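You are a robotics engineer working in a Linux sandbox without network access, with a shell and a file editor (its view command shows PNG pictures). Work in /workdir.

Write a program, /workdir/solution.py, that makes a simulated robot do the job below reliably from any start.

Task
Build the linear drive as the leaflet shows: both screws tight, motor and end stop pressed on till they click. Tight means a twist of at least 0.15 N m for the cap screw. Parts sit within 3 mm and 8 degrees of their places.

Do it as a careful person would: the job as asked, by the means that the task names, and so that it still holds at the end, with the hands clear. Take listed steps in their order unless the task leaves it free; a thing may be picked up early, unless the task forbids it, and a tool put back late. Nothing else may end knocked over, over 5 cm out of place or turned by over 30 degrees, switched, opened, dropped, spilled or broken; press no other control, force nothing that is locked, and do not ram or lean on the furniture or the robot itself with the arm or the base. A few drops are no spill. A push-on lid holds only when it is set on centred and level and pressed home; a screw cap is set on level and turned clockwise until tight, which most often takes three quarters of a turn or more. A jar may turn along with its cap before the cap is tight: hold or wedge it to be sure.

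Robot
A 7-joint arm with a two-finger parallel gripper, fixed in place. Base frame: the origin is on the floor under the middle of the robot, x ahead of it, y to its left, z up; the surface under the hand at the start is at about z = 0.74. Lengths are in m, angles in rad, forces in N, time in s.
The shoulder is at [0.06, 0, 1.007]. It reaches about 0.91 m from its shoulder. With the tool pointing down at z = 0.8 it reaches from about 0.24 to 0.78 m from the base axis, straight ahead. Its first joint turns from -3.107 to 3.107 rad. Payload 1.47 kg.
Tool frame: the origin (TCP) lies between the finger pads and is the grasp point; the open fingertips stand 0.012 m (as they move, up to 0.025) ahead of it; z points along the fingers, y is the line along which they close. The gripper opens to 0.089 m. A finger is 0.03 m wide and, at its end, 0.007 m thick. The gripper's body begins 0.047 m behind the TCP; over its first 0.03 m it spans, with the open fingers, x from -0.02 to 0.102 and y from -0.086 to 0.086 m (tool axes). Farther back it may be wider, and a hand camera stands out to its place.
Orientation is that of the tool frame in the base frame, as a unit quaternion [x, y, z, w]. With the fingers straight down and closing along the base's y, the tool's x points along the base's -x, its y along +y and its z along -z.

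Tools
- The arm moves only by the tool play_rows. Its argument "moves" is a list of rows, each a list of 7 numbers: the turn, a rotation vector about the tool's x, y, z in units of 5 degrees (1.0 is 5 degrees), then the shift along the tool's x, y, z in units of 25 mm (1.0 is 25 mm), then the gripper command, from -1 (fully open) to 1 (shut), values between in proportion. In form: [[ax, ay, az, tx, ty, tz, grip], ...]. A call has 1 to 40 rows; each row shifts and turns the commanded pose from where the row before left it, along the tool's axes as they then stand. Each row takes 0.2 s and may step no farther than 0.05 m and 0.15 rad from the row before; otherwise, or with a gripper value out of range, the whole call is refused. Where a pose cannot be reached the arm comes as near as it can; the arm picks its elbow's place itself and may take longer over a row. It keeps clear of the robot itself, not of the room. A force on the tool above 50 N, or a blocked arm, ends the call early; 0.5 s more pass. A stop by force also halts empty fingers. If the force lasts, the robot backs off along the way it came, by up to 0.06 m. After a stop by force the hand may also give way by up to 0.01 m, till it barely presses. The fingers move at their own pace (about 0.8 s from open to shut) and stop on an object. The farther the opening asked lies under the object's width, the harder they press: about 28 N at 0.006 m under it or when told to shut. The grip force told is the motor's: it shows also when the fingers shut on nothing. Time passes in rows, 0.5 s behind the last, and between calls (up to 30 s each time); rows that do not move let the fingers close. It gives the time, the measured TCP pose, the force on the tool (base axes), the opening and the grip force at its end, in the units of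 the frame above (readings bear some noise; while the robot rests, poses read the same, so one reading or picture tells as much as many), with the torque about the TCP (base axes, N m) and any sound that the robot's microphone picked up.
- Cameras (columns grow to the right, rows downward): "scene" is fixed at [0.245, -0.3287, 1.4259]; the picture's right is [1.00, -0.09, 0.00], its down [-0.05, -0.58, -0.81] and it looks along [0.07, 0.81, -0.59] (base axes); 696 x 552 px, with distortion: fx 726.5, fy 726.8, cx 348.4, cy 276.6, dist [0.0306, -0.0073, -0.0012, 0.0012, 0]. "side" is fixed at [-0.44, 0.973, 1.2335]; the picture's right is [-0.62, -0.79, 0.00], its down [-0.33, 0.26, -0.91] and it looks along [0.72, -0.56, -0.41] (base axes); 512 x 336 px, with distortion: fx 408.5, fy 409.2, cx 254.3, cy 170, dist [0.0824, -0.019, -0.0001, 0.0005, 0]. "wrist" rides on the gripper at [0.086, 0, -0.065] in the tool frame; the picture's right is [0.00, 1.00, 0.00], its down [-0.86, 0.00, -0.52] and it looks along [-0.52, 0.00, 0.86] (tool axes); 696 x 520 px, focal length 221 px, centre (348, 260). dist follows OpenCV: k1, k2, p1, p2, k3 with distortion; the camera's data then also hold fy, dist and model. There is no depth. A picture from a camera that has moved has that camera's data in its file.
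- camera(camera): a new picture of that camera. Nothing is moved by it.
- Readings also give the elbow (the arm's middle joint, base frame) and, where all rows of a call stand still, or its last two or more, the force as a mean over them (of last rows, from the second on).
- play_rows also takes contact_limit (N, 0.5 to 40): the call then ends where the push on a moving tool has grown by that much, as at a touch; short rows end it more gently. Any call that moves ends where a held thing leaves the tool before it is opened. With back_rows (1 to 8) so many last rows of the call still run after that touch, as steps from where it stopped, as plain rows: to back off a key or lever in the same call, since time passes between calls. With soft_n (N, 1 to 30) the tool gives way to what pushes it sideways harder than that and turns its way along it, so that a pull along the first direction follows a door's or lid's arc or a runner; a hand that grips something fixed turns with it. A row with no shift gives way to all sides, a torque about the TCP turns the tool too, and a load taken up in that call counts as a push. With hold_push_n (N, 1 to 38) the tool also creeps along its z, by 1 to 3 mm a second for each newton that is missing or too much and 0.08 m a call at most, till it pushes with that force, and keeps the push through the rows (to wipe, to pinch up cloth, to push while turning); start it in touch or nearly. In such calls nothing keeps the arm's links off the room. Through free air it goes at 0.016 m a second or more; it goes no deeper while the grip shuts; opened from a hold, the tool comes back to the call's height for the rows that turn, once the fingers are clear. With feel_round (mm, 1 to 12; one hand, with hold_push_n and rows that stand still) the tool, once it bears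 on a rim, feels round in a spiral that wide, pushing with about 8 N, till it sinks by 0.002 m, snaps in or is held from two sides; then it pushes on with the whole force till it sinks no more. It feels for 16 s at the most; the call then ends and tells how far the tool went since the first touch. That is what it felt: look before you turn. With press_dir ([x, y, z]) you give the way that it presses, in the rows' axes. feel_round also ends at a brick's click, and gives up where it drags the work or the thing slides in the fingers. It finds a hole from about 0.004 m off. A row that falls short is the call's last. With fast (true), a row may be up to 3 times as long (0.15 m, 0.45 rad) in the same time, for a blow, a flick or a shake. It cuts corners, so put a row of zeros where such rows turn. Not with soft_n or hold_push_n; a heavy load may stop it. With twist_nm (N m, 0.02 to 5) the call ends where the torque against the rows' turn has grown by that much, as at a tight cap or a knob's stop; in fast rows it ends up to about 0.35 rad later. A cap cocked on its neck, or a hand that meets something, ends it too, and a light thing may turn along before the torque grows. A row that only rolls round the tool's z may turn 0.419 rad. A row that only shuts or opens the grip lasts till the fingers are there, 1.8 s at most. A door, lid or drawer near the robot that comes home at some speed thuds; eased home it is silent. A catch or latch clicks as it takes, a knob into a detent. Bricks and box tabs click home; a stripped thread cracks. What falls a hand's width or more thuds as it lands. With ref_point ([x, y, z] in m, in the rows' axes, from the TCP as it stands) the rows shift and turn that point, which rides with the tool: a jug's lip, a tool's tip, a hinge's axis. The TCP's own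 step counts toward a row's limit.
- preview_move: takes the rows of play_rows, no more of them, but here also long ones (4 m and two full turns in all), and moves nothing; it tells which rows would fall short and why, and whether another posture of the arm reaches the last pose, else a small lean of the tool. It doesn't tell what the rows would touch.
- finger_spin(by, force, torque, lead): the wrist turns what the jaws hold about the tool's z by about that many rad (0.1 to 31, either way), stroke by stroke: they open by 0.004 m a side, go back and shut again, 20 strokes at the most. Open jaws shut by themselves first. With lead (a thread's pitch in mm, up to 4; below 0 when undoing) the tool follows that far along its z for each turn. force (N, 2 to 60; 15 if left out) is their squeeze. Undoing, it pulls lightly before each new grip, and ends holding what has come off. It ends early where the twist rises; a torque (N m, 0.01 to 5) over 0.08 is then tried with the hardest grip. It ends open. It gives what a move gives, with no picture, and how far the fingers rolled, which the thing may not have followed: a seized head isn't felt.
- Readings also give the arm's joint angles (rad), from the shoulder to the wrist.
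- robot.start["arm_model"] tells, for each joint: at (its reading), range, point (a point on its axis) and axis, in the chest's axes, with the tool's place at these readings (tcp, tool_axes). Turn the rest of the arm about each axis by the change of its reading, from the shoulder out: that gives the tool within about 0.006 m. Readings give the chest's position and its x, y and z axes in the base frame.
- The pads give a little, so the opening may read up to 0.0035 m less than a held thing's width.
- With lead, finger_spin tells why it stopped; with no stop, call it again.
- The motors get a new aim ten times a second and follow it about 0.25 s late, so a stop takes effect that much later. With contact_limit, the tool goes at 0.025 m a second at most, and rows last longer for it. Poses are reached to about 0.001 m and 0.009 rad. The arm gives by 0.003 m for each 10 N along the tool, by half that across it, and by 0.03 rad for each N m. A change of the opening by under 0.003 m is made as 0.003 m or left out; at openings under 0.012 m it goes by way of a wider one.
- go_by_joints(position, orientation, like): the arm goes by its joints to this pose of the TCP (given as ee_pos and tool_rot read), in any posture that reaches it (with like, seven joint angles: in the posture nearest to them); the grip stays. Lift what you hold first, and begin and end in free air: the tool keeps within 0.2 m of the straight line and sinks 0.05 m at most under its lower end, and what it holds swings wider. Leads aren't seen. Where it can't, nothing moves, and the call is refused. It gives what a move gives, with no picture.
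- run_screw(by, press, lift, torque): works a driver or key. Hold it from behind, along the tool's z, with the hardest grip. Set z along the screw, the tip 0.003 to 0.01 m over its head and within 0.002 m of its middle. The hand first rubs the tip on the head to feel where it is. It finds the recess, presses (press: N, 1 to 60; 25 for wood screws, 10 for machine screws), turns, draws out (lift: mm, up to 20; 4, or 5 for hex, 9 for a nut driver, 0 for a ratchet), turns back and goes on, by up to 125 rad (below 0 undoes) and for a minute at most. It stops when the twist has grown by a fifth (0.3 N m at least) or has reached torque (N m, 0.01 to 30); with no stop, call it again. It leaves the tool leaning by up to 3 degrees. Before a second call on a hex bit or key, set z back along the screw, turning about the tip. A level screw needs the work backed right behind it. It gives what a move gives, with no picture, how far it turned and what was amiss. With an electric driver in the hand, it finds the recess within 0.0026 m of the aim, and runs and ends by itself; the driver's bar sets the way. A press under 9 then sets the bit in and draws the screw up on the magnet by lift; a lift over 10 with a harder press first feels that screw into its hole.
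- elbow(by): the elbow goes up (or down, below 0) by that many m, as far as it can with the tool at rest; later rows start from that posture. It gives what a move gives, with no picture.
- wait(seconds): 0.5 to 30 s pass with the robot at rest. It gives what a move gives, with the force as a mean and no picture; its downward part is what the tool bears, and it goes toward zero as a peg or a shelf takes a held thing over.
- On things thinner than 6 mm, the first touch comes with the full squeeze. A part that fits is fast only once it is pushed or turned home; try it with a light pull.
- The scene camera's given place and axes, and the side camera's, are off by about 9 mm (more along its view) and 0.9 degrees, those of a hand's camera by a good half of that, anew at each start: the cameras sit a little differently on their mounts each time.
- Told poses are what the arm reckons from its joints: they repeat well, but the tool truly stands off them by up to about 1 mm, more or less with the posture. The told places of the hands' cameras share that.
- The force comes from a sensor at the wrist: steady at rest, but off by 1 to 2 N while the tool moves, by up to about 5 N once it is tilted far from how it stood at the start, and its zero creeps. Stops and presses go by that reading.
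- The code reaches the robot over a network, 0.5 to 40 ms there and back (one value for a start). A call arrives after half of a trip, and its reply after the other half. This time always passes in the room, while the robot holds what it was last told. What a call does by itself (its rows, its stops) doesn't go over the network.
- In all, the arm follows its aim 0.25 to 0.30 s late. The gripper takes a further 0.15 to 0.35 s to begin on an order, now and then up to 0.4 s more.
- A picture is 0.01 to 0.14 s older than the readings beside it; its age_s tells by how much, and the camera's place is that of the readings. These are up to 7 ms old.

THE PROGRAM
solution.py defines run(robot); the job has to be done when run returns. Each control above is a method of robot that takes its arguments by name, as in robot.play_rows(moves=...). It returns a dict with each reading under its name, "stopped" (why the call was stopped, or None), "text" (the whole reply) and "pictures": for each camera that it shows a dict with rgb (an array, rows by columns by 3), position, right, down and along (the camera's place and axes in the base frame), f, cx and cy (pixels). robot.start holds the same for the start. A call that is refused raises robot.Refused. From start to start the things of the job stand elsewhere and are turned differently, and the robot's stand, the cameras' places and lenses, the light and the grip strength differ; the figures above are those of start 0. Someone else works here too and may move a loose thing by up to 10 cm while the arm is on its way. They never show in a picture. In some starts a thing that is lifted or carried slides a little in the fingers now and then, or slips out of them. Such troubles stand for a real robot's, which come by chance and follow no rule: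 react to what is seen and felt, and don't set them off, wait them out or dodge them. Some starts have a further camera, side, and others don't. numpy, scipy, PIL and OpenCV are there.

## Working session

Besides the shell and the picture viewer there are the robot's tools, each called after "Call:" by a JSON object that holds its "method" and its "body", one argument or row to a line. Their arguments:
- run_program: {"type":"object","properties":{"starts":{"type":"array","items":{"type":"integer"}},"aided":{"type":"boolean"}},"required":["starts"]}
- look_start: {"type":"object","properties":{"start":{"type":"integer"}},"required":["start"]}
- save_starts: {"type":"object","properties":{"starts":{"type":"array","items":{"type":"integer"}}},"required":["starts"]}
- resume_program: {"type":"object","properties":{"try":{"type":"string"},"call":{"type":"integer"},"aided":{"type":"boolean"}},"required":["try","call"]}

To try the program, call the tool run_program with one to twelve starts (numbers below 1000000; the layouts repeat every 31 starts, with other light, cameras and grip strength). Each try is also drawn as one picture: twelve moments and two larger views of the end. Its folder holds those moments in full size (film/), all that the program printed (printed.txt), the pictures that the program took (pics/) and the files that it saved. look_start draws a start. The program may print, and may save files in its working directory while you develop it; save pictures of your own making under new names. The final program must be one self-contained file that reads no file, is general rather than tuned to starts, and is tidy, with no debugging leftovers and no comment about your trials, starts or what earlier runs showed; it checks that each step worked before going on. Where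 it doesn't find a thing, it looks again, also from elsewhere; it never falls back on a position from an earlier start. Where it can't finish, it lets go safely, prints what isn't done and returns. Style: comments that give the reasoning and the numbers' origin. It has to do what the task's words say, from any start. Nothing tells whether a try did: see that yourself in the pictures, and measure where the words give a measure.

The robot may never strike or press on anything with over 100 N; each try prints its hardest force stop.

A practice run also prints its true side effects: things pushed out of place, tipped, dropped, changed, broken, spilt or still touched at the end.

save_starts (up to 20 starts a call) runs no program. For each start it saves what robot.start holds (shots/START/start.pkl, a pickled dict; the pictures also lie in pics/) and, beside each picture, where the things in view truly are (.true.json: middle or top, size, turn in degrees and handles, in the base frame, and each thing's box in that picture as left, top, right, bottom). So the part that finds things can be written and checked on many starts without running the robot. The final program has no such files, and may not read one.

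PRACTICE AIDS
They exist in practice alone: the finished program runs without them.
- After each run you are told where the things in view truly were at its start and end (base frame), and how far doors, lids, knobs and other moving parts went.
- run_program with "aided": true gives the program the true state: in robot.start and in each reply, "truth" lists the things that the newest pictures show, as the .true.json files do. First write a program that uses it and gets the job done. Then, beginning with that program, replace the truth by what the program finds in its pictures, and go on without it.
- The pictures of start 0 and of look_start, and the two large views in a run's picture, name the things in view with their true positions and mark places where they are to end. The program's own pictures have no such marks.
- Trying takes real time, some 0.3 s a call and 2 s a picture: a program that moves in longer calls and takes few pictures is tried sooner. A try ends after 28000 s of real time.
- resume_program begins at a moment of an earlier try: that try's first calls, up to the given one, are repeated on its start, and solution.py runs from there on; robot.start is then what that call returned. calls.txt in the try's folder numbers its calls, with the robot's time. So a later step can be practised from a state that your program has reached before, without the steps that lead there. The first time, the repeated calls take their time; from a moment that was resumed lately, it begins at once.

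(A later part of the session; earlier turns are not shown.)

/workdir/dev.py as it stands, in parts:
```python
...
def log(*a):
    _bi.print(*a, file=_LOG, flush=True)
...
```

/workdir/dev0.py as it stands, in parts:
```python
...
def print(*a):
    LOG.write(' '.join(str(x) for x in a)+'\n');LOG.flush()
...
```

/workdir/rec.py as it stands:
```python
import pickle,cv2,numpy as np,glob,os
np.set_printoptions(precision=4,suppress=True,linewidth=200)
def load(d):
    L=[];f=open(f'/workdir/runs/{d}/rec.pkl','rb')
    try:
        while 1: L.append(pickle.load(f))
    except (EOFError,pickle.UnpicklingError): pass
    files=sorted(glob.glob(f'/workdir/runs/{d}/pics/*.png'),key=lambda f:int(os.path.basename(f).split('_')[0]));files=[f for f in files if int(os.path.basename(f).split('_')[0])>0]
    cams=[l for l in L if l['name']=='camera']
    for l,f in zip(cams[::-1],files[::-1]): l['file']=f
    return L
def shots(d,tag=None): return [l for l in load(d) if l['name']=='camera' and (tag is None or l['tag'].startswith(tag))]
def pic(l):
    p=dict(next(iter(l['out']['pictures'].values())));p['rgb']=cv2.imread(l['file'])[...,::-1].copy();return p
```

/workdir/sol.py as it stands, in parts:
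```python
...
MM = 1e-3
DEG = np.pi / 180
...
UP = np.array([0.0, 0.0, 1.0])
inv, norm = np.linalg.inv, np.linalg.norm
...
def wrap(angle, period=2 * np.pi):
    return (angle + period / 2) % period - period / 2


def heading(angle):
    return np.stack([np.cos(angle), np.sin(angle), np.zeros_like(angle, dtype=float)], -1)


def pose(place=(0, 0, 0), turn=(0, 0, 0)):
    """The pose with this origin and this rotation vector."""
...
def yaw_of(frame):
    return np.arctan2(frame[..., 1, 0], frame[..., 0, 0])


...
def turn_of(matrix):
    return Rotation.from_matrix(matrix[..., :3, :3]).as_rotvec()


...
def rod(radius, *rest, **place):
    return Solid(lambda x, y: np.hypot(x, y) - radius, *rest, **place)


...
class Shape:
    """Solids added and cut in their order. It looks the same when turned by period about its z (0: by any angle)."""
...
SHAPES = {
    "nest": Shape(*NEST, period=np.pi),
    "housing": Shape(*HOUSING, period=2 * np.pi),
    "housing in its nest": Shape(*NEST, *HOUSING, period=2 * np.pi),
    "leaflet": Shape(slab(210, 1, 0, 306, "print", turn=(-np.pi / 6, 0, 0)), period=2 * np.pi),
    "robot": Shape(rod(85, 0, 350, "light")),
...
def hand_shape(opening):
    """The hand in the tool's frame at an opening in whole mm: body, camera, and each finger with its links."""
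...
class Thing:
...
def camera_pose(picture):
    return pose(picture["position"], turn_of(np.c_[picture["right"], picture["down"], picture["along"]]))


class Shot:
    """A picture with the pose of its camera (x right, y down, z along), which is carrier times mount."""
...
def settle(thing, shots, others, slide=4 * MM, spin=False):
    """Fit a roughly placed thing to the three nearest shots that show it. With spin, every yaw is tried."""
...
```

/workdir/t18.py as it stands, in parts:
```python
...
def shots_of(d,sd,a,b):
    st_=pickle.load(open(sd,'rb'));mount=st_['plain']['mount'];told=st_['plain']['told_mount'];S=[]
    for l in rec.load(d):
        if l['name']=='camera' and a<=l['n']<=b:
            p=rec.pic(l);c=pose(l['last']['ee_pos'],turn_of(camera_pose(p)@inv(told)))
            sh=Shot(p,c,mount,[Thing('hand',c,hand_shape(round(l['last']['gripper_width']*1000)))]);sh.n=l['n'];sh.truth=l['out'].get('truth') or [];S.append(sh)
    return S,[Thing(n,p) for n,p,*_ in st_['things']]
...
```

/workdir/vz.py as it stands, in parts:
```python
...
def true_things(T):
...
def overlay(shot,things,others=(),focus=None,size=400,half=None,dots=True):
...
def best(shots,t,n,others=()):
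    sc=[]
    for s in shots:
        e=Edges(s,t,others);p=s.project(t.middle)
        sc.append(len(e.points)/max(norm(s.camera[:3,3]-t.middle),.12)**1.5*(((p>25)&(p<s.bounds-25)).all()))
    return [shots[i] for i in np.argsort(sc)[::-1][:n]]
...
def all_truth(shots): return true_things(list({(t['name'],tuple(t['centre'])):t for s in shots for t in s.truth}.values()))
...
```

```bash
cd /workdir && grep -h "RUB\|patted" runs/036*/log.txt; for d in runs/036*; do echo "== $d"; sed -n '/INSTALL carriage/,/INSTALL motor/p' $d/log.txt | grep "picked\|hold err\|inserted\|inspect\|pick carr" | cut -c1-110; grep seam $d/log.txt; done
```

```text
    patted (1.1 -0.9 0.0|0 tilt 0/0)
    patted (0.4 -0.9 0.0|0 tilt 0/0)
    patted (0.6 0.8 0.0|0 tilt 0/0)
    patted (0.3 -0.3 0.0|0 tilt 0/0)
    patted (0.4 -0.0 -5.0|0 tilt 0/3)
    patted (-0.8 -0.3 0.0|0 tilt 0/0)
    patted (0.1 -0.7 0.0|0 tilt 0/0)
    patted (1.1 -0.7 0.0|0 tilt 0/0)
    patted (-0.9 0.3 0.0|0 tilt 0/0)
    patted (-0.9 -0.6 0.0|0 tilt 0/0)
    patted (-0.6 -0.4 0.0|0 tilt 0/0)
    patted (-0.2 0.1 0.0|0 tilt 0/0)
== runs/036_start105
  1189 1950s pick carriage [0.207  0.395  0.7567] w 40 lean -38 cost 0.1
   picked w 0.0400 F 23 err (0.3 0.1 -0.3|3 tilt 0/0) share 0.73
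    1207 1974s hold err (0.8 -0.6 -0.2|3 tilt 0/0) 
    1213 1987s inserted h 0.4 lean -38 guide (1.0 -0.8 -0.6|-0 tilt 0/0)
    inspect True 0.50 seat (-0.3 -0.4 -0.3|3 tilt 0/0)
    seam -4.0 [41.0, -139.0] housing -45
    seam 1.0 [44.0, -136.0] housing -45
== runs/036_start107
  814 1270s pick carriage [0.1402 0.4228 0.7567] w 40 lean -38 cost 0.2
   picked w 0.0400 F 27 err (-0.7 -0.2 -0.3|4 tilt 0/0) share 0.70
    833 1297s hold err (-1.0 -0.1 -0.6|5 tilt 0/0) 
    840 1311s inserted h -0.1 lean -38 guide (0.6 0.1 -0.6|-0 tilt 0/0)
    inspect True 0.48 seat (-1.2 0.5 -0.3|5 tilt 0/0)
    seam -5.0 [42.0, -138.0] housing -45
    seam 2.0 [47.0, -133.0] housing -45
== runs/036_start113
  907 1426s pick carriage [0.1607 0.4193 0.7567] w 40 lean -38 cost 0.1
   picked w 0.0396 F 28 err (-0.8 0.1 -0.3|6 tilt 0/0) share 0.59
    926 1452s hold err (-0.6 -0.1 0.0|6 tilt 0/0) 
    936 1468s inserted h -0.0 lean -37 guide (0.0 -0.1 -0.6|-0 tilt 0/0)
    inspect True 0.33 seat (-1.2 0.2 -0.3|6 tilt 0/0)
    seam -6.5 [-141.0, 39.0] housing -45
    seam -4.0 [-135.0, 45.0] housing -45
    seam 24.0 [-131.0, 49.0] housing -45
== runs/036_start115
  829 1268s pick carriage [ 0.4156 -0.1571  0.7567] w 40 lean -38 cost 0.2
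   picked w 0.0400 F 28 err (0.4 0.3 -0.3|3 tilt 0/0) share 0.61
  858 1312s pick carriage [ 0.404  -0.1262  0.7567] w 40 lean -38 cost 0.2
   picked w 0.0400 F 28 err (0.5 -0.0 -0.3|-3 tilt 0/0) share 0.68
    877 1352s hold err (-0.1 0.8 0.2|-3 tilt 0/0) 
    881 1363s inserted h 0.2 lean -38 guide (0.1 -0.7 -0.6|0 tilt 0/0)
    inspect True 0.51 seat (-0.9 0.1 -0.3|-3 tilt 0/0)
    seam 5.0 [-175.0, 5.0] housing -90
    seam 2.5 [-179.0, 1.0] housing -90
== runs/036_start117
  915 1402s pick carriage [0.463  0.2231 0.7567] w 40 lean -38 cost 0.1
   picked w 0.0401 F 28 err (-0.5 0.0 -0.4|-2 tilt 0/0) share 0.69
    935 1426s hold err (0.1 -0.0 -0.0|-1 tilt 0/0) 
    942 1440s inserted h -0.1 lean -38 guide (-0.2 0.4 -0.6|-0 tilt 0/0)
    inspect True 0.56 seat (-0.3 -0.6 -0.3|-2 tilt 0/0)
    seam 1.0 [44.0, -136.0] housing -45
== runs/036_start122
  918 1418s pick carriage [0.6583 0.0483 0.7567] w 40 lean -38 cost 0.1
   picked w 0.0396 F 28 err (0.5 0.4 -0.4|-5 tilt 0/0) share 0.62
    940 1448s hold err (-0.3 -0.1 -1.0|-4 tilt 0/0) 
    944 1458s inserted h -0.4 lean -38 guide (-0.3 0.1 -0.6|1 tilt 0/0)
    inspect True 0.50 seat (-0.5 -0.9 -0.3|-5 tilt 0/0)
    seam -4.5 [177.0, -3.0] housing -90
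    seam 1.0 [-179.0, 1.0] housing -90
== runs/036_start123
  1207 1895s pick carriage [0.4188 0.1724 0.7567] w 40 lean -38 cost 0.1
   picked w 0.0401 F 28 err (0.7 -1.6 -0.3|1 tilt 0/0) share 0.64
    1229 1925s hold err (1.0 -1.0 -0.9|1 tilt 0/0) 
    1236 1938s inserted h -0.0 lean -38 guide (0.1 -0.8 -0.6|0 tilt 0/0)
    inspect True 0.46 seat (1.2 -0.6 -0.3|1 tilt 0/0)
    seam -2.0 [-133.0, 47.0] housing -45
== runs/036_start124
  683 1050s pick carriage [0.5763 0.4329 0.7567] w 40 lean -38 cost 0.2
   picked w 0.0400 F 28 err (0.2 -1.0 -0.3|-3 tilt 0/0) share 0.64
    706 1083s hold err (1.0 -0.5 -0.3|-3 tilt 0/0) 
    713 1097s inserted h -0.1 lean -38 guide (-0.2 -0.8 -0.6|0 tilt 0/0)
    inspect True 0.44 seat (0.6 -0.7 -0.3|-3 tilt 0/0)
    seam -4.0 [41.0, -139.0] housing -45
    seam -1.0 [45.0, -135.0] housing -45
== runs/036_start125
  738 1129s pick carriage [0.4055 0.2809 0.7567] w 40 lean -38 cost 0.1
   picked w 0.0395 F 28 err (-1.2 0.6 -0.3|6 tilt 0/0) share 0.64
    758 1157s hold err (-1.4 0.7 0.2|6 tilt 0/0) 
    768 1174s inserted h 0.3 lean -38 guide (-0.3 -0.2 -0.6|-0 tilt 0/0)
    inspect True 0.49 seat (-1.6 1.3 -0.3|7 tilt 0/0)
    seam 1.0 [45.0, -135.0] housing -45
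== runs/036_start126
  989 1587s pick carriage [0.4329 0.3424 0.7567] w 40 lean -38 cost 0.1
   picked w 0.0400 F 28 err (-0.9 0.3 -0.3|-4 tilt 0/0) share 0.60
    1010 1616s hold err (0.3 -0.3 -1.3|-3 tilt 0/0) 
    1018 1631s inserted h -0.3 lean -38 guide (-1.5 -0.9 -0.6|-0 tilt 0/0)
    inspect True 0.36 seat (0.1 -0.7 -0.3|-3 tilt 0/0)
    seam -5.0 [39.0, -141.0] housing -45
    seam -0.5 [44.0, -136.0] housing -45
== runs/036_start127
  753 1129s pick carriage [0.2418 0.3343 0.7567] w 40 lean -38 cost 0.1
   picked w 0.0401 F 23 err (-0.5 -0.7 -0.3|3 tilt 0/0) share 0.54
    774 1158s hold err (-0.8 0.5 -0.1|2 tilt 0/0) 
    780 1170s inserted h -0.2 lean -38 guide (-0.5 -0.4 -0.6|-0 tilt 0/0)
    inspect True 0.40 seat (-1.1 -0.4 -0.3|2 tilt 0/0)
    seam -4.5 [-142.0, 38.0] housing -45
    seam -2.5 [-138.0, 42.0] housing -45
== runs/036_start128
  760 1189s pick carriage [0.691  0.3091 0.7567] w 40 lean -38 cost 0.3
   picked w 0.0395 F 25 err (0.1 0.7 -0.3|7 tilt 0/0) share 0.64
    782 1222s hold err (-0.3 -0.2 -0.8|7 tilt 0/0) 
    790 1237s inserted h 0.0 lean -38 guide (0.4 0.3 -0.6|0 tilt 0/0)
    inspect True 0.47 seat (-0.9 -0.9 -0.3|6 tilt 0/0)
    seam -4.5 [-139.0, 41.0] housing -45
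    seam 4.0 [-134.0, 46.0] housing -45
    seam -4.0 [-137.0, 43.0] housing -45
```

```bash
cd /workdir && sed -n '/INSTALL end stop/,$p' runs/036_start107/log.txt | cut -c1-140; sed -n '/INSTALL motor/,/INSTALL end/p' runs/036_start115/log.txt | cut -c1-140; grep -h "inserted" runs/036*/log.txt | wc -l; python - <<'EOF'
import rec,numpy as np
for d,a,b in (('036_start107',900,914),('036_start115',915,930)):
  for l in rec.load(d):
    if a<=l['n']<=b and l['name']!='camera':
        o=l['out'];print(l['n'],{k:v for k,v in l['kw'].items() if k!='moves'},len(l['kw'].get('moves',[])),o['ee_pos'],o['ft_force'],o['gripper_width'],o.get('heard'),(o['stopped'] or '')[:50])
EOF
```

```text
878 1364s INSTALL end stop
  878 1364s pick end stop [0.301  0.3058 0.749 ] w 26 lean 0 cost 0.1
   picked w 0.0256 F 28 err (-1.2 0.8 -0.0|0 tilt 0/0) share 0.58
    899 1389s hold err (0.6 1.2 -0.6|0 tilt 0/0) 
    907 1398s inserted h 12.1 lean 0 guide (-0.4 -0.1 -0.6|-0 tilt 0/0)
   914 1412s LOOK AGAIN end stop [0.2889 0.6009 0.928 ] lastfit 0.47 180 (1.9 1.9 -7.0|0 tilt 0/39)
   closely end stop 1.66 [0.2874 0.5994 0.9329]
   929 1431s found end stop [0.2874 0.5994 0.9329] (0.4 0.4 -2.1|0 tilt 36/39)
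    inspect False 0.65 seat (2.6 2.4 -7.0|0 tilt 0/39)
  SHIFT end stop
  929 1431s pick end stop [0.2874 0.5994 0.9329] w 26 lean -21 cost 0.4
   picked w 0.0256 F 28 err (0.6 1.4 -2.1|0 tilt 36/39) share 0.77
    949 1464s hold err (-0.1 0.2 -1.8|0 tilt 0/3) 
    953 1471s inserted h -1.1 lean 15 guide (-0.3 0.2 -0.6|-0 tilt 0/0)
   957 1475s LOOK AGAIN end stop [0.2195 0.4745 0.7479] lastfit 0.45 52 (0.5 0.5 -1.1|0 tilt 0/0)
   closely end stop 1.73 [0.219  0.4743 0.749 ]
   969 1487s found end stop [0.219  0.4743 0.749 ] (0.0 0.3 0.0|0 tilt 0/0)
  969 1487s pick end stop [0.219  0.4743 0.749 ] w 26 lean -0 cost 0.1
   picked w 0.0256 F 28 err (1.6 0.7 -0.0|0 tilt 0/0) share 0.65
    990 1520s hold err (0.2 1.5 -0.6|0 tilt 0/0) 
    996 1526s inserted h 12.5 lean 0 guide (-0.1 0.1 -0.6|-0 tilt 0/0)
    inspect True 0.29 seat (-1.4 -1.7 -1.0|0 tilt 0/1)
    click ['snap']
END 1003 1540.3 cpu 293 MB 297
885 1371s INSTALL motor
  885 1371s pick motor [0.7313 0.1954 0.778 ] w 37 lean -15 cost 0.2
   picked w 0.0382 F 28 err (0.2 0.4 -0.0|0 tilt 0/0) share 0.80
    905 1396s hold err (-0.2 0.7 0.4|0 tilt 0/0) 
    912 1404s hold err (0.3 0.5 -0.1|0 tilt 1/1) 
    917 1409s hold err (0.4 0.4 0.1|0 tilt 0/1) 
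    923 1416s inserted h 1.4 lean -15 guide (0.2 -0.1 -0.6|-0 tilt 0/0)
   930 1430s LOOK AGAIN motor [0.533  0.2772 0.815 ] lastfit 0.26 247 (3.0 9.2 -0.0|0 tilt 0/0)
   closely motor 1.16 [0.5301 0.2675 0.8149]
   947 1450s found motor [0.5301 0.2675 0.8149] (0.1 -0.5 -0.1|0 tilt 0/0)
    inspect True 0.69 seat (0.4 0.3 0.0|0 tilt 0/0)
    click ['snap']
STEP 947 the end stop
947 1450s INSTALL end stop
221
900 {'contact_limit': 12} 2 [0.2896, 0.6007, 0.9737] [0.1, -0.6, -0.2] 0.0256 None 
901 {'contact_limit': 12} 2 [0.2896, 0.6007, 0.9745] [-0.3, -0.7, -0.5] 0.0256 None 
902 {'contact_limit': 4} 3 [0.2897, 0.6016, 0.9657] [0.0, -0.2, -0.1] 0.0256 None 
903 {'contact_limit': 6} 2 [0.2886, 0.6012, 0.9653] [0.0, -0.6, 0.0] 0.0256 None 
904 {'contact_limit': 6} 2 [0.2896, 0.6002, 0.9665] [-0.1, -0.4, -0.1] 0.0256 None 
905 {'contact_limit': 6} 2 [0.2905, 0.6017, 0.9656] [0.2, -0.7, -0.2] 0.0256 None 
906 {'contact_limit': 6} 2 [0.2887, 0.601, 0.9661] [-0.1, -0.8, 0.1] 0.0256 None 
907 {'contact_limit': 5} 6 [0.2889, 0.6008, 0.961] [0.3, -0.6, 3.9] 0.0256 None 
908 {'hold_push_n': 20} 15 [0.2891, 0.6032, 0.9518] [-0.8, -3.6, 20.0] 0.0256 None 
909 {'hold_push_n': 26} 15 [0.289, 0.6037, 0.9516] [-1.6, -4.5, 25.7] 0.0256 None 
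910 {'hold_push_n': 1} 10 [0.2889, 0.6008, 0.9528] [0.1, -0.8, 1.3] 0.0256 None 
911 {} 2 [0.2889, 0.6008, 0.9527] [0.0, -0.8, 0.1] 0.0358 None 
913 {'contact_limit': 8} 11 [0.2887, 0.6005, 1.0031] [-0.2, -0.7, -0.1] 0.0358 None 
915 {'contact_limit': 12} 2 [0.5287, 0.2631, 0.8624] [-0.8, -0.5, -3.6] 0.0382 None 
916 {'contact_limit': 5} 6 [0.5294, 0.2624, 0.8615] [-0.1, 0.1, -2.9] 0.0382 None stopped in row 4: the force on the tool changed by
918 {} 2 [0.5294, 0.2625, 0.8641] [0.6, 0.3, -3.5] 0.0382 None 
919 {'contact_limit': 12} 2 [0.5273, 0.2623, 0.8645] [1.1, 0.3, -2.9] 0.0382 None 
920 {'contact_limit': 12} 2 [0.5279, 0.2617, 0.8632] [0.8, 0.5, -3.3] 0.0382 None 
921 {'contact_limit': 12} 2 [0.5279, 0.2621, 0.8646] [0.4, 0.4, -3.0] 0.0382 None 
922 {'contact_limit': 12} 2 [0.5269, 0.2619, 0.864] [2.3, 0.2, -3.0] 0.0382 None 
923 {'contact_limit': 5} 7 [0.5278, 0.2619, 0.8558] [2.7, 0.4, -2.7] 0.0382 None stopped in row 7: the force on the tool changed by
924 {'hold_push_n': 25} 15 [0.53, 0.2658, 0.8534] [-7.8, -5.5, 20.7] 0.0382 None 
925 {'hold_push_n': 31} 15 [0.5312, 0.271, 0.8338] [-9.2, -6.0, 21.6] 0.0382 snap 
926 {'hold_push_n': 1} 10 [0.531, 0.2708, 0.8336] [3.9, 3.6, 0.1] 0.0382 None 
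927 {} 2 [0.531, 0.2709, 0.8337] [0.1, 0.5, -0.5] 0.0472 None 
929 {'contact_limit': 8} 11 [0.5298, 0.2683, 0.8801] [0.2, 0.4, -0.8] 0.0472 None 
```

```bash
cd /workdir && python - <<'EOF'
import rec,numpy as np,glob
for d in sorted(glob.glob('runs/036*')):
    L=[l for l in rec.load(d.split('/')[1]) if l['name']=='camera']
    out=[]
    for l in L[-8:]:
        T={t['name']:t for t in l['out']['truth'] or []}
        if 'short threaded spindle' in T and 'blue housing cover' in T:
            c=T['blue housing cover'];y=np.radians(c['yaw']);ax=np.array(c['centre'][:2])-.02*np.array([np.cos(y),np.sin(y)])
            s=T['short threaded spindle'];e=T.get('yellow end stop')
            out.append('%s/%s%s'%(((s['centre'][:2]-ax)*1e3).round(1),s['tilt'],(' E%s'%((e['centre'][:2]-ax)*1e3).round(1)) if e and e['centre'][2]>.9 and e['centre'][2]<.932 else ''))
    print(d[-3:],*dict.fromkeys(out))
print(L[-1]['out']['truth'][0])
EOF
grep -A4 "pick end stop" runs/036*/log.txt | grep "picked\|hold err\|inserted\|inspect" | cut -c15-120
```

```text
105 [ 1.1 -0.1]/1 [0.1 0.9]/1 E[1.1 1.9]
107 [1.1 0.9]/1 [0.1 0.9]/1 E[1.1 1.9]
113 [ 0.1 -0.1]/0 [ 0.1 -0.1]/0 E[ 0.1 -0.1]
115 [ 0. -1.]/0 [0. 0.]/1 E[-1.  0.]
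117 [ 0.1 -0.1]/0 [1.1 0.9]/1 E[3.1 0.9]
122 [0. 0.]/0 [1. 0.]/1 E[ 2. -1.]
123 [ 0.1 -0.1]/0 [-0.9 -0.1]/0 E[-0.9 -1.1]
124 [-0.9 -0.1]/0 [ 0.1 -0.1]/0 [ 0.1 -0.1]/0 E[-0.9  0.9]
125 [ 1.1 -0.1]/0 [ 0.1 -0.1]/0 E[ 0.1 -0.1]
126 [ 0.1 -0.1]/0 [-0.9  0.9]/0 E[-0.9  0.9]
127 [ 0.1 -0.1]/0 [ 0.1 -0.1]/1 E[1.1 0.9]
128 [1.1 0.9]/0 [ 1.1 -0.1]/0 E[1.1 0.9]
{'name': 'small black ball bearing', 'centre': [0.396, 0.495, 0.756], 'size': [0.035, 0.035, 0.011], 'yaw': 61.0, 'tilt': 0, 'foot_top_z': [0.751, 0.762]}
105/log.txt-   picked w 0.0256 F 22 err (1.6 1.4 0.0|0 tilt 0/0) share 0.63
105/log.txt-    1267 2064s hold err (2.1 0.5 0.3|0 tilt 0/0) 
105/log.txt-    1273 2070s hold err (2.6 0.7 -0.1|0 tilt 0/0) 
105/log.txt-    1279 2076s inserted h 12.6 lean 0 guide (0.6 -0.7 -0.6|-0 tilt 0/0)
107/log.txt-   picked w 0.0256 F 28 err (-1.2 0.8 -0.0|0 tilt 0/0) share 0.58
107/log.txt-    899 1389s hold err (0.6 1.2 -0.6|0 tilt 0/0) 
107/log.txt-    907 1398s inserted h 12.1 lean 0 guide (-0.4 -0.1 -0.6|-0 tilt 0/0)
107/log.txt-   picked w 0.0256 F 28 err (0.6 1.4 -2.1|0 tilt 36/39) share 0.77
107/log.txt-    949 1464s hold err (-0.1 0.2 -1.8|0 tilt 0/3) 
107/log.txt-    953 1471s inserted h -1.1 lean 15 guide (-0.3 0.2 -0.6|-0 tilt 0/0)
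107/log.txt-   picked w 0.0256 F 28 err (1.6 0.7 -0.0|0 tilt 0/0) share 0.65
107/log.txt-    990 1520s hold err (0.2 1.5 -0.6|0 tilt 0/0) 
107/log.txt-    996 1526s inserted h 12.5 lean 0 guide (-0.1 0.1 -0.6|-0 tilt 0/0)
107/log.txt-    inspect True 0.29 seat (-1.4 -1.7 -1.0|0 tilt 0/1)
113/log.txt-   picked w 0.0259 F 28 err (0.8 2.0 -0.0|0 tilt 0/0) share 0.57
113/log.txt-    1005 1563s hold err (-1.9 1.0 0.5|0 tilt 0/0) 
113/log.txt-    1011 1570s inserted h 7.7 lean -0 guide (-0.3 0.1 -0.6|-0 tilt 0/0)
113/log.txt-    inspect True 0.57 seat (-0.3 0.3 0.0|0 tilt 0/0)
115/log.txt-   picked w 0.0259 F 28 err (0.8 -1.9 -0.0|0 tilt 0/0) share 0.62
115/log.txt-    965 1482s hold err (2.0 -0.4 -0.2|0 tilt 0/0) 
115/log.txt-    971 1490s inserted h 12.2 lean -15 guide (0.1 -0.5 -0.6|0 tilt 0/0)
115/log.txt-    inspect True 0.43 seat (1.1 -0.2 0.0|0 tilt 0/1)
117/log.txt-   picked w 0.0258 F 28 err (0.1 2.0 0.0|0 tilt 0/0) share 0.62
117/log.txt-    1197 1826s hold err (-1.9 1.6 0.2|0 tilt 0/1) 
117/log.txt-    1205 1834s inserted h 8.2 lean 0 guide (0.8 0.8 -0.6|0 tilt 0/0)
117/log.txt-    inspect True 0.54 seat (-2.6 -0.0 -1.0|0 tilt 0/1)
122/log.txt-   picked w 0.0260 F 28 err (-1.9 0.4 0.0|0 tilt 0/0) share 0.67
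122/log.txt-    1010 1540s hold err (-1.1 0.9 -0.6|0 tilt 0/1) SLID [-0.0127 -0.     -3.25  ] -0.0
122/log.txt-    1016 1548s inserted h 11.8 lean -0 guide (-0.0 -0.3 -0.6|0 tilt 0/0)
122/log.txt-    inspect True 0.59 seat (-2.3 1.3 -1.0|0 tilt 0/1)
123/log.txt-   picked w 0.0260 F 28 err (2.0 0.5 0.0|0 tilt 0/0) share 0.61
123/log.txt-    1374 2124s hold err (1.7 1.0 0.1|0 tilt 0/0) 
123/log.txt-    1384 2135s inserted h 9.9 lean 1 guide (0.3 -0.2 -0.6|0 tilt 0/0)
123/log.txt-    inspect True 0.73 seat (1.0 0.8 0.0|0 tilt 0/0)
124/log.txt-   picked w 0.0259 F 28 err (1.8 -2.8 -0.0|0 tilt 0/0) share 0.65
124/log.txt-    768 1174s hold err (2.8 0.0 -0.6|0 tilt 0/0) 
124/log.txt-    776 1184s inserted h 8.3 lean -15 guide (0.1 -0.1 -0.6|0 tilt 0/0)
124/log.txt-    inspect True 0.43 seat (0.7 -0.7 0.0|0 tilt 0/0)
125/log.txt-   picked w 0.0255 F 28 err (0.7 3.3 0.0|0 tilt 0/0) share 0.62
125/log.txt-    823 1258s hold err (-0.6 2.8 0.4|0 tilt 0/0) 
125/log.txt-    833 1268s inserted h 10.0 lean 0 guide (-0.9 1.2 -0.6|0 tilt 0/0)
125/log.txt-    inspect True 0.81 seat (-1.0 1.0 0.0|0 tilt 0/0)
126/log.txt-   picked w 0.0255 F 28 err (-1.2 0.9 0.0|0 tilt 0/0) share 0.73
126/log.txt-    1074 1707s hold err (-1.9 0.9 -0.4|0 tilt 0/0) 
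126/log.txt-    1080 1714s inserted h 8.7 lean 15 guide (-1.6 0.4 -0.6|-0 tilt 0/0)
126/log.txt-    inspect True 0.79 seat (-0.8 -0.4 0.0|0 tilt 0/0)
127/log.txt-   picked w 0.0260 F 23 err (0.1 0.9 0.0|0 tilt 0/0) share 0.60
127/log.txt-    837 1246s hold err (0.4 0.6 0.1|0 tilt 0/0) 
127/log.txt-    843 1252s inserted h 10.3 lean 14 guide (-0.1 0.6 -0.6|0 tilt 0/0)
128/log.txt-   picked w 0.0259 F 25 err (0.3 0.2 -0.0|0 tilt 0/0) share 0.68
128/log.txt-    846 1319s hold err (0.6 0.1 -0.0|0 tilt 0/0) 
128/log.txt-    850 1324s inserted h 10.3 lean 15 guide (0.5 0.3 -0.6|0 tilt 0/0)
128/log.txt-    inspect True 0.79 seat (-0.6 -0.5 0.0|0 tilt 0/0)
```

```bash
cd /workdir && cat > t32.py <<'EOF'
from vz import *
from t18 import shots_of
import glob,re
rows=[]
for d in ('036_start128','036_start125','036_start113'):
    txt=open(f'runs/{d}/log.txt').read()
    n=int(re.search(r'(\d+) \d+s pick carriage',txt).group(1))
    sd=sorted(glob.glob(f'runs/{d}/state_*.pkl'))[0]
    S,TH=shots_of(d,sd,n,n+36);S0,_=shots_of(d,sd,0,110)
    t=[t for t in all_truth(S[:1]) if t.name=='carriage'][0]
    near=best(S0,t,2)
    row=[overlay(s,[t],size=280) for s in near+S[:2]]
    t2=[t for t in all_truth(S[-1:]) if t.name=='carriage'][0]
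    row.append(overlay(S[-1],[t2],size=280))
    rows.append(np.hstack(row))
cv2.imwrite('v/a.png',np.vstack(rows))
EOF
python t32.py
```

```text
(no output)
```

View /workdir/v/a.png

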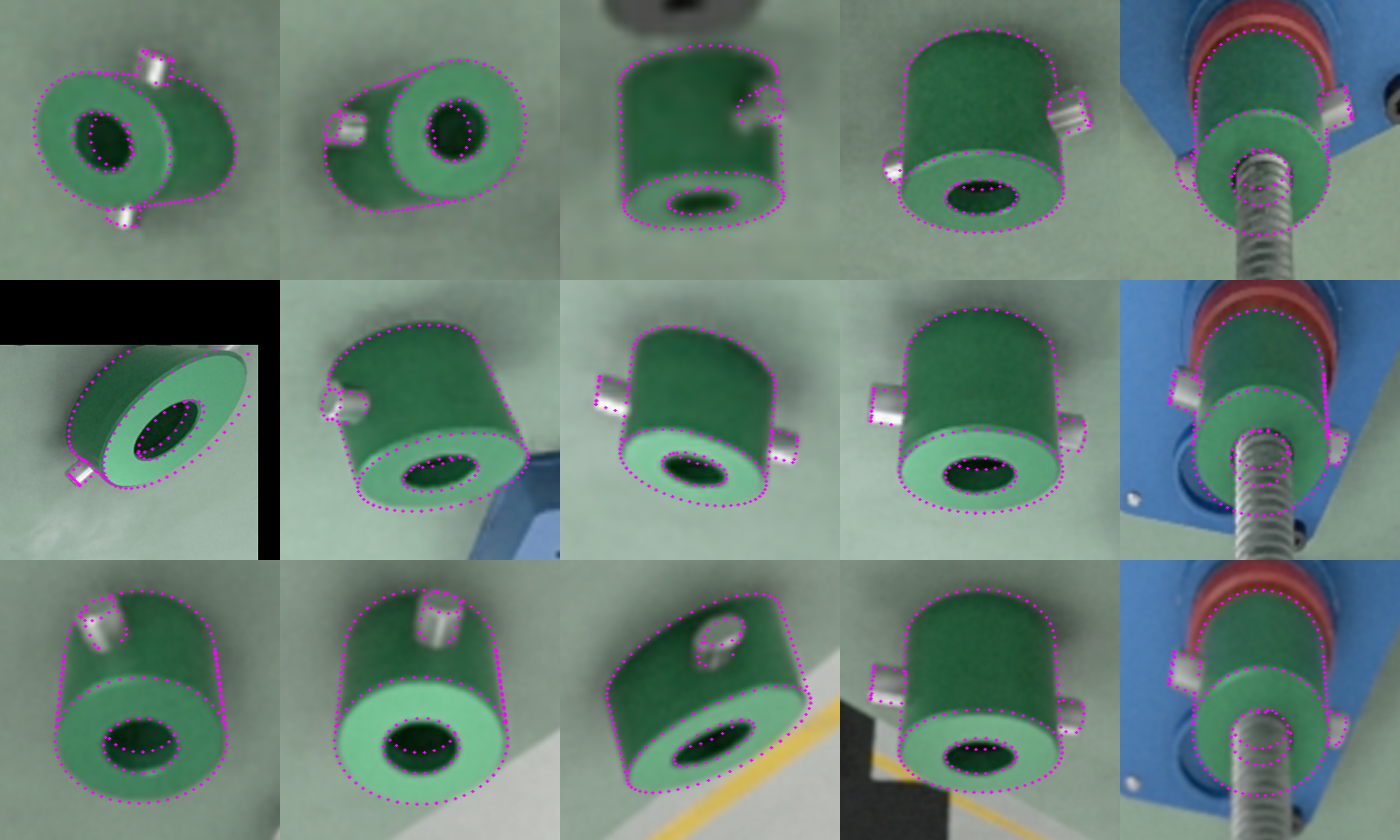

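```bash
cd /workdir && cat > t33.py <<'EOF'
from vz import *
from t18 import shots_of
import glob,re
rows=[]
for d in ('036_start124','036_start125','036_start117'):
    txt=open(f'runs/{d}/log.txt').read()
    n=int(re.search(r'(\d+) \d+s pick end stop',txt).group(1))
    sd=sorted(glob.glob(f'runs/{d}/state_*.pkl'))[0]
    S,TH=shots_of(d,sd,n,n+60);S0,_=shots_of(d,sd,0,110)
    t=[t for t in all_truth(S[:1]) if t.name=='end stop'][0]
    near=best(S0,t,1)
    row=[overlay(s,[t],size=280) for s in near+S[:2]]
    for s in (S[2],S[-1]):
        t2=[t for t in all_truth([s]) if t.name=='end stop'][0]
        row.append(overlay(s,[t2],size=280))
    rows.append(np.hstack(row))
cv2.imwrite('v/a.png',np.vstack(rows))
EOF
python t33.py
```

```text
(no output)
```

View /workdir/v/a.png

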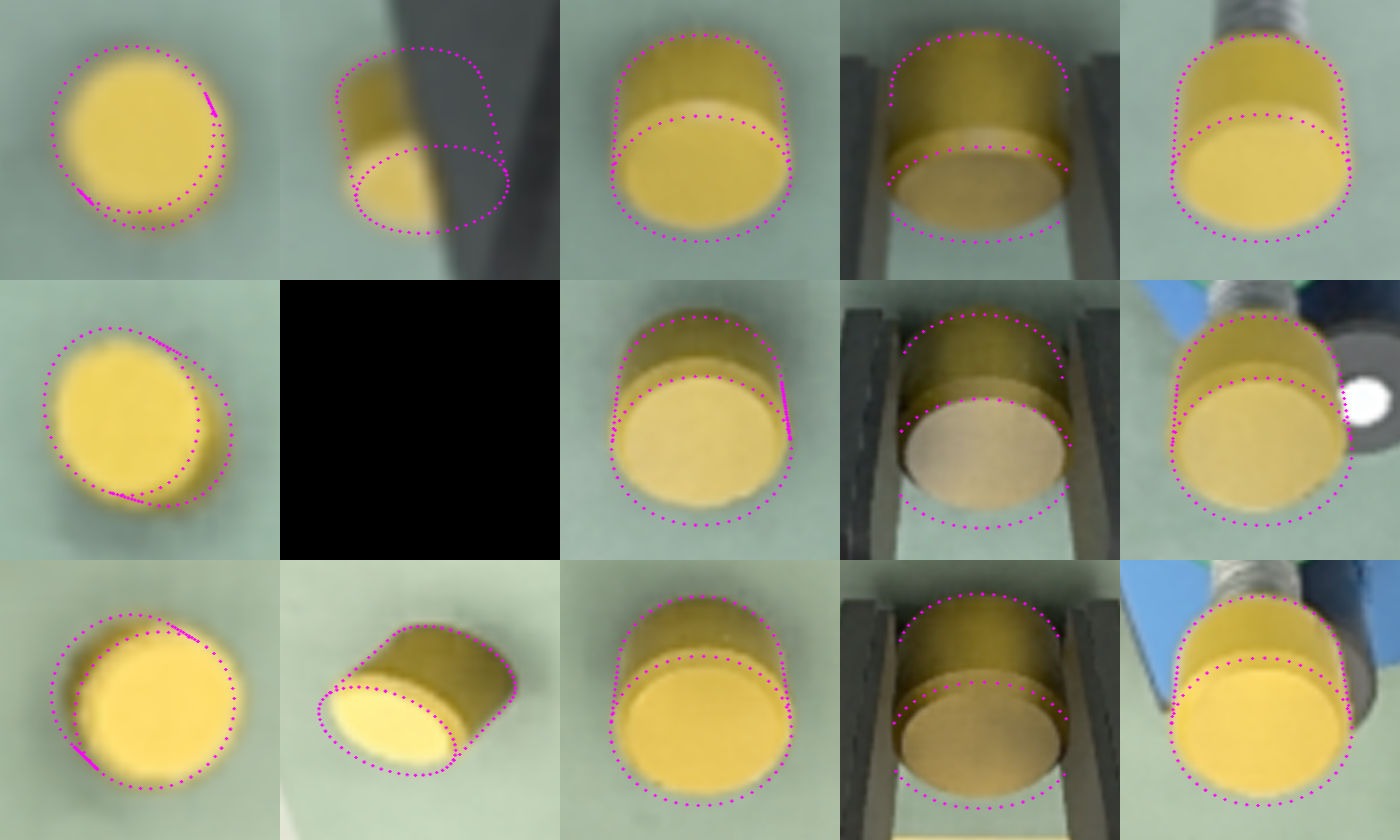

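```bash
cd /workdir && cat > t34.py <<'EOF'
# collect pre-pick shots with truth
from vz import *
from t18 import shots_of
import glob,re
out=[]
for d in sorted(glob.glob('runs/03[56]_*')):
    d=d.split('/')[1];sd=sorted(glob.glob(f'runs/{d}/state_*.pkl'))
    if not sd: continue
    st_=pickle.load(open(sd[0],'rb'));mount=st_['plain']['mount'];told=st_['plain']['told_mount']
    L=rec.load(d);cams={l['n']:l for l in L if l['name']=='camera'}
    for m in re.finditer(r'(\d+) \d+s pick ([a-z ]+) \[([^\]]*)\] w (\d+) lean (-?\d+)',open(f'runs/{d}/log.txt').read()):
        n=min(k for k in cams if k>int(m.group(1)));l=cams[n];name=m.group(2);at=np.array(m.group(3).split(),float)
        TT=true_things(l['out'].get('truth') or []);c=[t for t in TT if t.name==name and norm(t.middle-at)<.006 and t.t['tilt']<1]
        if not c: continue
        p=rec.pic(l);car=pose(l['last']['ee_pos'],turn_of(camera_pose(p)@inv(told)))
        out.append(dict(d=d,n=n,name=name,lean=int(m.group(5)),car=car,mount=mount,w=round(l['last']['gripper_width']*1000),pose=c[0].pose,l=l,others=[(t.name,t.pose) for t in TT if t is not c[0] and t.t['tilt']<1]))
pickle.dump(out,open('picks.pkl','wb'));print(len(out))
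EOF
python t34.py; cat > t35.py <<'EOF'
from vz import *
import sol,sys
P=pickle.load(open('picks.pkl','rb'))
def load(name):
    R=[]
    for p in P:
        if p['name']==name:
            R.append((Shot(rec.pic(p['l']),p['car'],p['mount'],[Thing('hand',p['car'],hand_shape(p['w']))]),p))
    return R
def test(R,name,shape=None):
    if shape: sol.SHAPES[name]=shape
    E=[]
    for s,p in R:
        t=Thing(name,p['pose']);sh=settle(t,[s],[Thing(*o) for o in p['others']],3*MM)
        d=(t.middle-Thing(name,p['pose']).middle)*1e3;h=heading(yaw_of(p['car']))
        E.append((d@h,d@np.cross(UP,h),wrap(yaw_of(t.pose)-yaw_of(p['pose']),t.shape.period or 1)/DEG,sh))
    E=np.array(E);return 'n %d fwd %.1f+-%.1f side %.1f+-%.1f yaw %.1f+-%.1f share %.2f'%(len(E),*np.c_[E.mean(0),E.std(0)].ravel()[:7])
if __name__=='__main__':
  for name in dict.fromkeys(p['name'] for p in P): print('%-15s'%name,test(load(name),name),flush=True)
EOF
python t35.py
```

```text
320
black bearing   n 23 fwd 0.5+-0.4 side 0.0+-0.3 yaw 0.0+-0.0 share 0.67
gear            n 21 fwd 0.3+-0.4 side 0.0+-0.5 yaw -0.2+-0.3 share 0.88
pinion          n 23 fwd 0.3+-0.6 side 0.1+-0.5 yaw 0.0+-0.3 share 0.83
spindle         n 22 fwd 0.4+-1.2 side 0.1+-0.3 yaw 0.0+-0.0 share 0.57
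cover           n 37 fwd 0.4+-0.6 side 0.0+-0.4 yaw -0.0+-0.3 share 0.72
screw           n 39 fwd 0.6+-0.4 side -0.1+-0.5 yaw 0.0+-0.0 share 0.74
key             n 32 fwd 0.2+-0.5 side 0.0+-0.4 yaw -0.0+-0.4 share 0.83
orange bearing  n 18 fwd 0.9+-1.1 side 0.2+-0.4 yaw 0.0+-0.0 share 0.55
ring            n 17 fwd 1.5+-1.6 side -0.0+-0.6 yaw 0.0+-0.0 share 0.55
half nut        n 37 fwd -0.1+-0.6 side -0.1+-0.6 yaw 0.1+-3.7 share 0.81
carriage        n 17 fwd -0.5+-0.5 side 0.2+-0.5 yaw 0.4+-3.9 share 0.64
motor           n 18 fwd 0.1+-0.5 side 0.1+-0.4 yaw 0.0+-0.0 share 0.77
end stop        n 16 fwd 1.7+-0.6 side 0.0+-0.3 yaw 0.0+-0.0 share 0.64
```

```bash
cd /workdir && cat > t36.py <<'EOF'
from t35 import *
rows=[]
for name in ('ring','orange bearing','black bearing','spindle'):
    R=load(name)[-5:];rows.append(np.hstack([overlay(s,[Thing(name,p['pose'])],[Thing(*o) for o in p['others']],size=280) for s,p in R]))
cv2.imwrite('v/a.png',np.vstack(rows))
R=load('end stop')
for r,h,H in ((11.5,16,18),(11,16,18),(11.5,16.5,18),(11,15.5,18),(11.3,16,18.5),(11,16,18.5)):
    print(r,h,H,test(R,'end stop',Shape(rod(13,0,h,'yellow'),rod(r,h,H,'yellow'),rod(4.8,0,13,None))))
EOF
python t36.py
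```

```text
11.5 16 18 n 16 fwd 0.3+-0.6 side -0.0+-0.4 yaw 0.0+-0.0 share 0.80
11 16 18 n 16 fwd 0.4+-0.5 side -0.0+-0.4 yaw 0.0+-0.0 share 0.79
11.5 16.5 18 n 16 fwd 0.5+-0.6 side -0.0+-0.4 yaw 0.0+-0.0 share 0.75
11 15.5 18 n 16 fwd 0.2+-0.5 side -0.0+-0.4 yaw 0.0+-0.0 share 0.80
11.3 16 18.5 n 16 fwd 0.4+-0.5 side -0.0+-0.4 yaw 0.0+-0.0 share 0.81
11 16 18.5 n 16 fwd 0.5+-0.5 side -0.0+-0.4 yaw 0.0+-0.0 share 0.80
```

View /workdir/v/a.png

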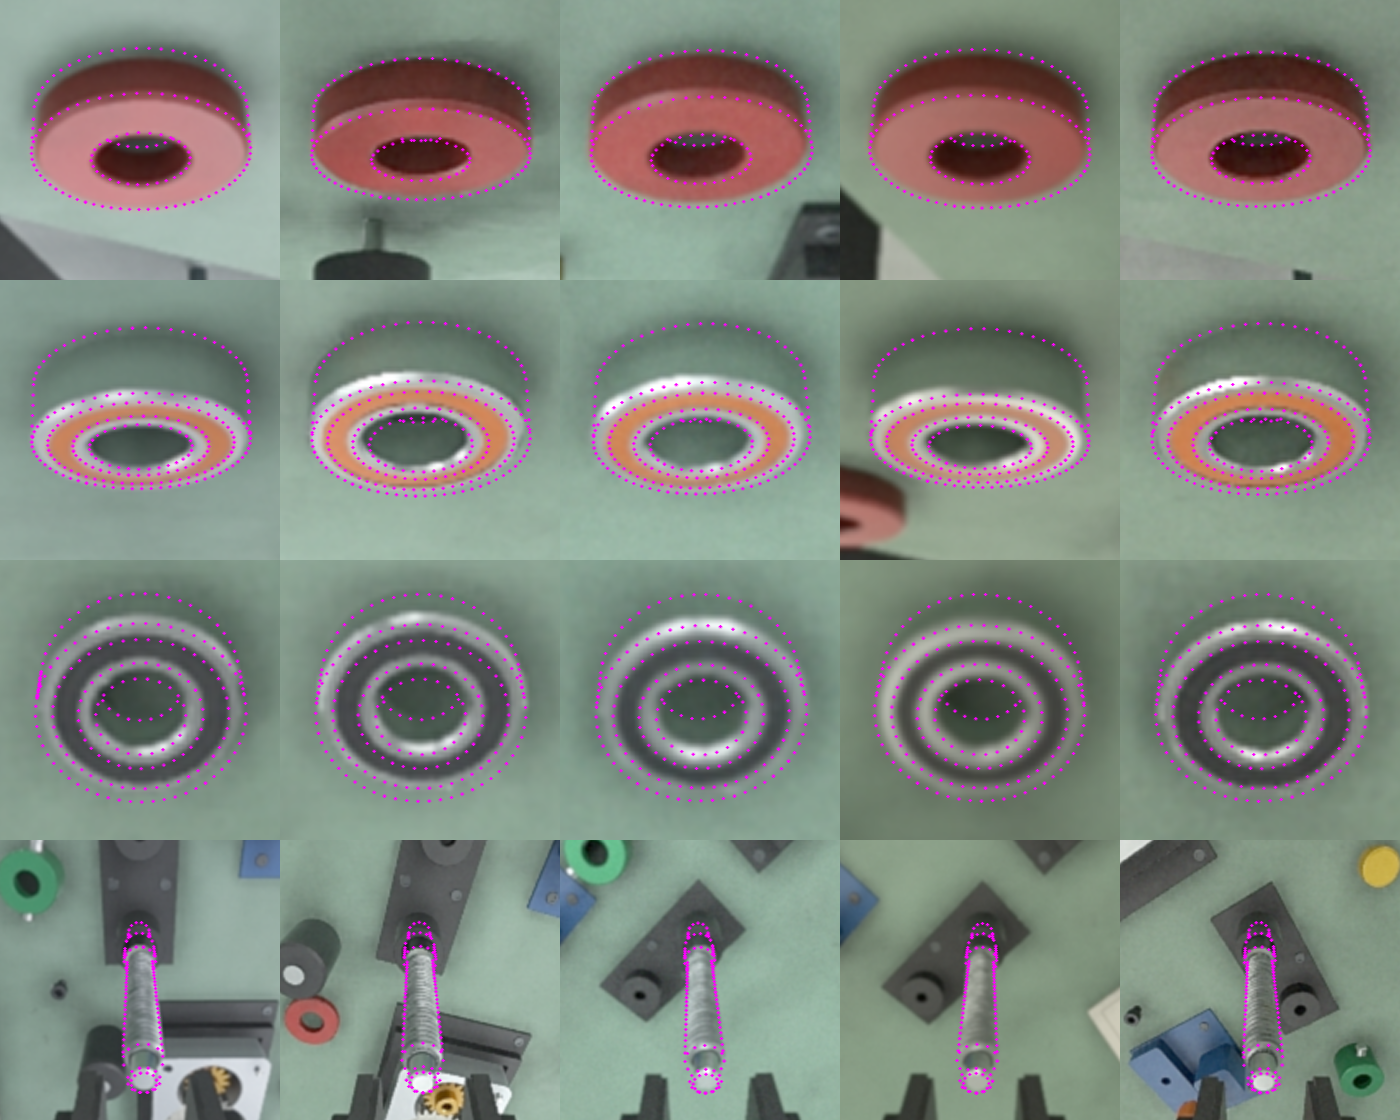

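```bash
cd /workdir && cat > t37.py <<'EOF'
from t35 import *
R=load('ring')
for r,c,b,bore in ((22,1,1,10.5),(22,1,1,10.8),(21.7,1.3,1.3,10.5),(22,1,1,11.2),(22.3,.7,.7,10.8)):
    print('ring',r,c,b,bore,test(R,'ring',Shape(rod(r,0,10,'red'),rod(23,b,10-c,'red'),rod(bore,0,10,None))))
for bl in (.8,1.2,1.6): print('ring blunt',bl,test(R,'ring',Shape(rod(23,0,10,'red',blunt=bl),rod(10.5,0,10,None))))
def brg(radius,height,so,si,bore,seal,c,lo,bc=0):
    return Shape(rod(radius,lo,height-c,'steel'),rod(so,0,height,seal),rod(si,0,height-bc,'steel'),rod(bore,0,height,None))
R=load('orange bearing')
for so,si,c,lo in ((18,13.2,1,0),(18,13.2,1,1),(18,13.2,.6,.6),(17.7,13.4,1,1),(17.7,13.4,.6,.6),(18,13.2,1.4,1)): print('or',so,si,c,lo,test(R,'orange bearing',brg(21,12,so,si,10,'orange',c,lo)))
R=load('black bearing')
for so,si,c,lo in ((14.65,10.4,1,1),(14.65,10.4,.6,.6),(14.4,10.6,.6,.6)): print('bl',so,si,c,lo,test(R,'black bearing',brg(17.5,11,so,si,7.5,'dark',c,lo)))
R=load('screw')
for r,c in ((6,.6),(5.7,.8)): print('screw',r,c,test(R,'screw',Shape(rod(4,0,13,'dark'),rod(6.5,13,21-c,'dark'),rod(r,13,21,'dark'),rod(3.3,17,21,None))))
EOF
python t37.py
```

```text
ring 22 1 1 10.5 n 17 fwd 0.1+-0.6 side -0.0+-0.4 yaw 0.0+-0.0 share 0.79
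ring 22 1 1 10.8 n 17 fwd 0.0+-0.6 side -0.0+-0.4 yaw 0.0+-0.0 share 0.80
ring 21.7 1.3 1.3 10.5 n 17 fwd 0.2+-0.6 side -0.0+-0.4 yaw 0.0+-0.0 share 0.82
ring 22 1 1 11.2 n 17 fwd -0.0+-0.6 side -0.0+-0.4 yaw 0.0+-0.0 share 0.77
ring 22.3 0.7 0.7 10.8 n 17 fwd -0.4+-0.6 side -0.0+-0.4 yaw 0.0+-0.0 share 0.59
ring blunt 0.8 n 17 fwd -0.7+-0.6 side -0.1+-0.4 yaw 0.0+-0.0 share 0.50
ring blunt 1.2 n 17 fwd -0.4+-0.6 side -0.1+-0.4 yaw 0.0+-0.0 share 0.62
ring blunt 1.6 n 17 fwd -0.1+-0.6 side -0.1+-0.4 yaw 0.0+-0.0 share 0.80
or 18 13.2 1 0 n 18 fwd 0.1+-0.6 side 0.1+-0.4 yaw 0.0+-0.0 share 0.66
or 18 13.2 1 1 n 18 fwd 0.2+-0.6 side 0.1+-0.4 yaw 0.0+-0.0 share 0.68
or 18 13.2 0.6 0.6 n 18 fwd 0.3+-0.6 side 0.1+-0.4 yaw 0.0+-0.0 share 0.64
or 17.7 13.4 1 1 n 18 fwd 0.3+-0.6 side 0.1+-0.4 yaw 0.0+-0.0 share 0.68
or 17.7 13.4 0.6 0.6 n 18 fwd 0.5+-0.6 side 0.1+-0.4 yaw 0.0+-0.0 share 0.64
or 18 13.2 1.4 1 n 18 fwd -0.1+-0.6 side 0.1+-0.4 yaw 0.0+-0.0 share 0.68
bl 14.65 10.4 1 1 n 23 fwd 0.4+-0.4 side 0.0+-0.3 yaw 0.0+-0.0 share 0.72
bl 14.65 10.4 0.6 0.6 n 23 fwd 0.5+-0.4 side 0.0+-0.3 yaw 0.0+-0.0 share 0.71
bl 14.4 10.6 0.6 0.6 n 23 fwd 0.5+-0.4 side -0.0+-0.3 yaw 0.0+-0.0 share 0.71
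screw 6 0.6 n 39 fwd 0.3+-0.4 side -0.1+-0.5 yaw 0.0+-0.0 share 0.73
screw 5.7 0.8 n 39 fwd 0.1+-0.4 side -0.1+-0.5 yaw 0.0+-0.0 share 0.69
```

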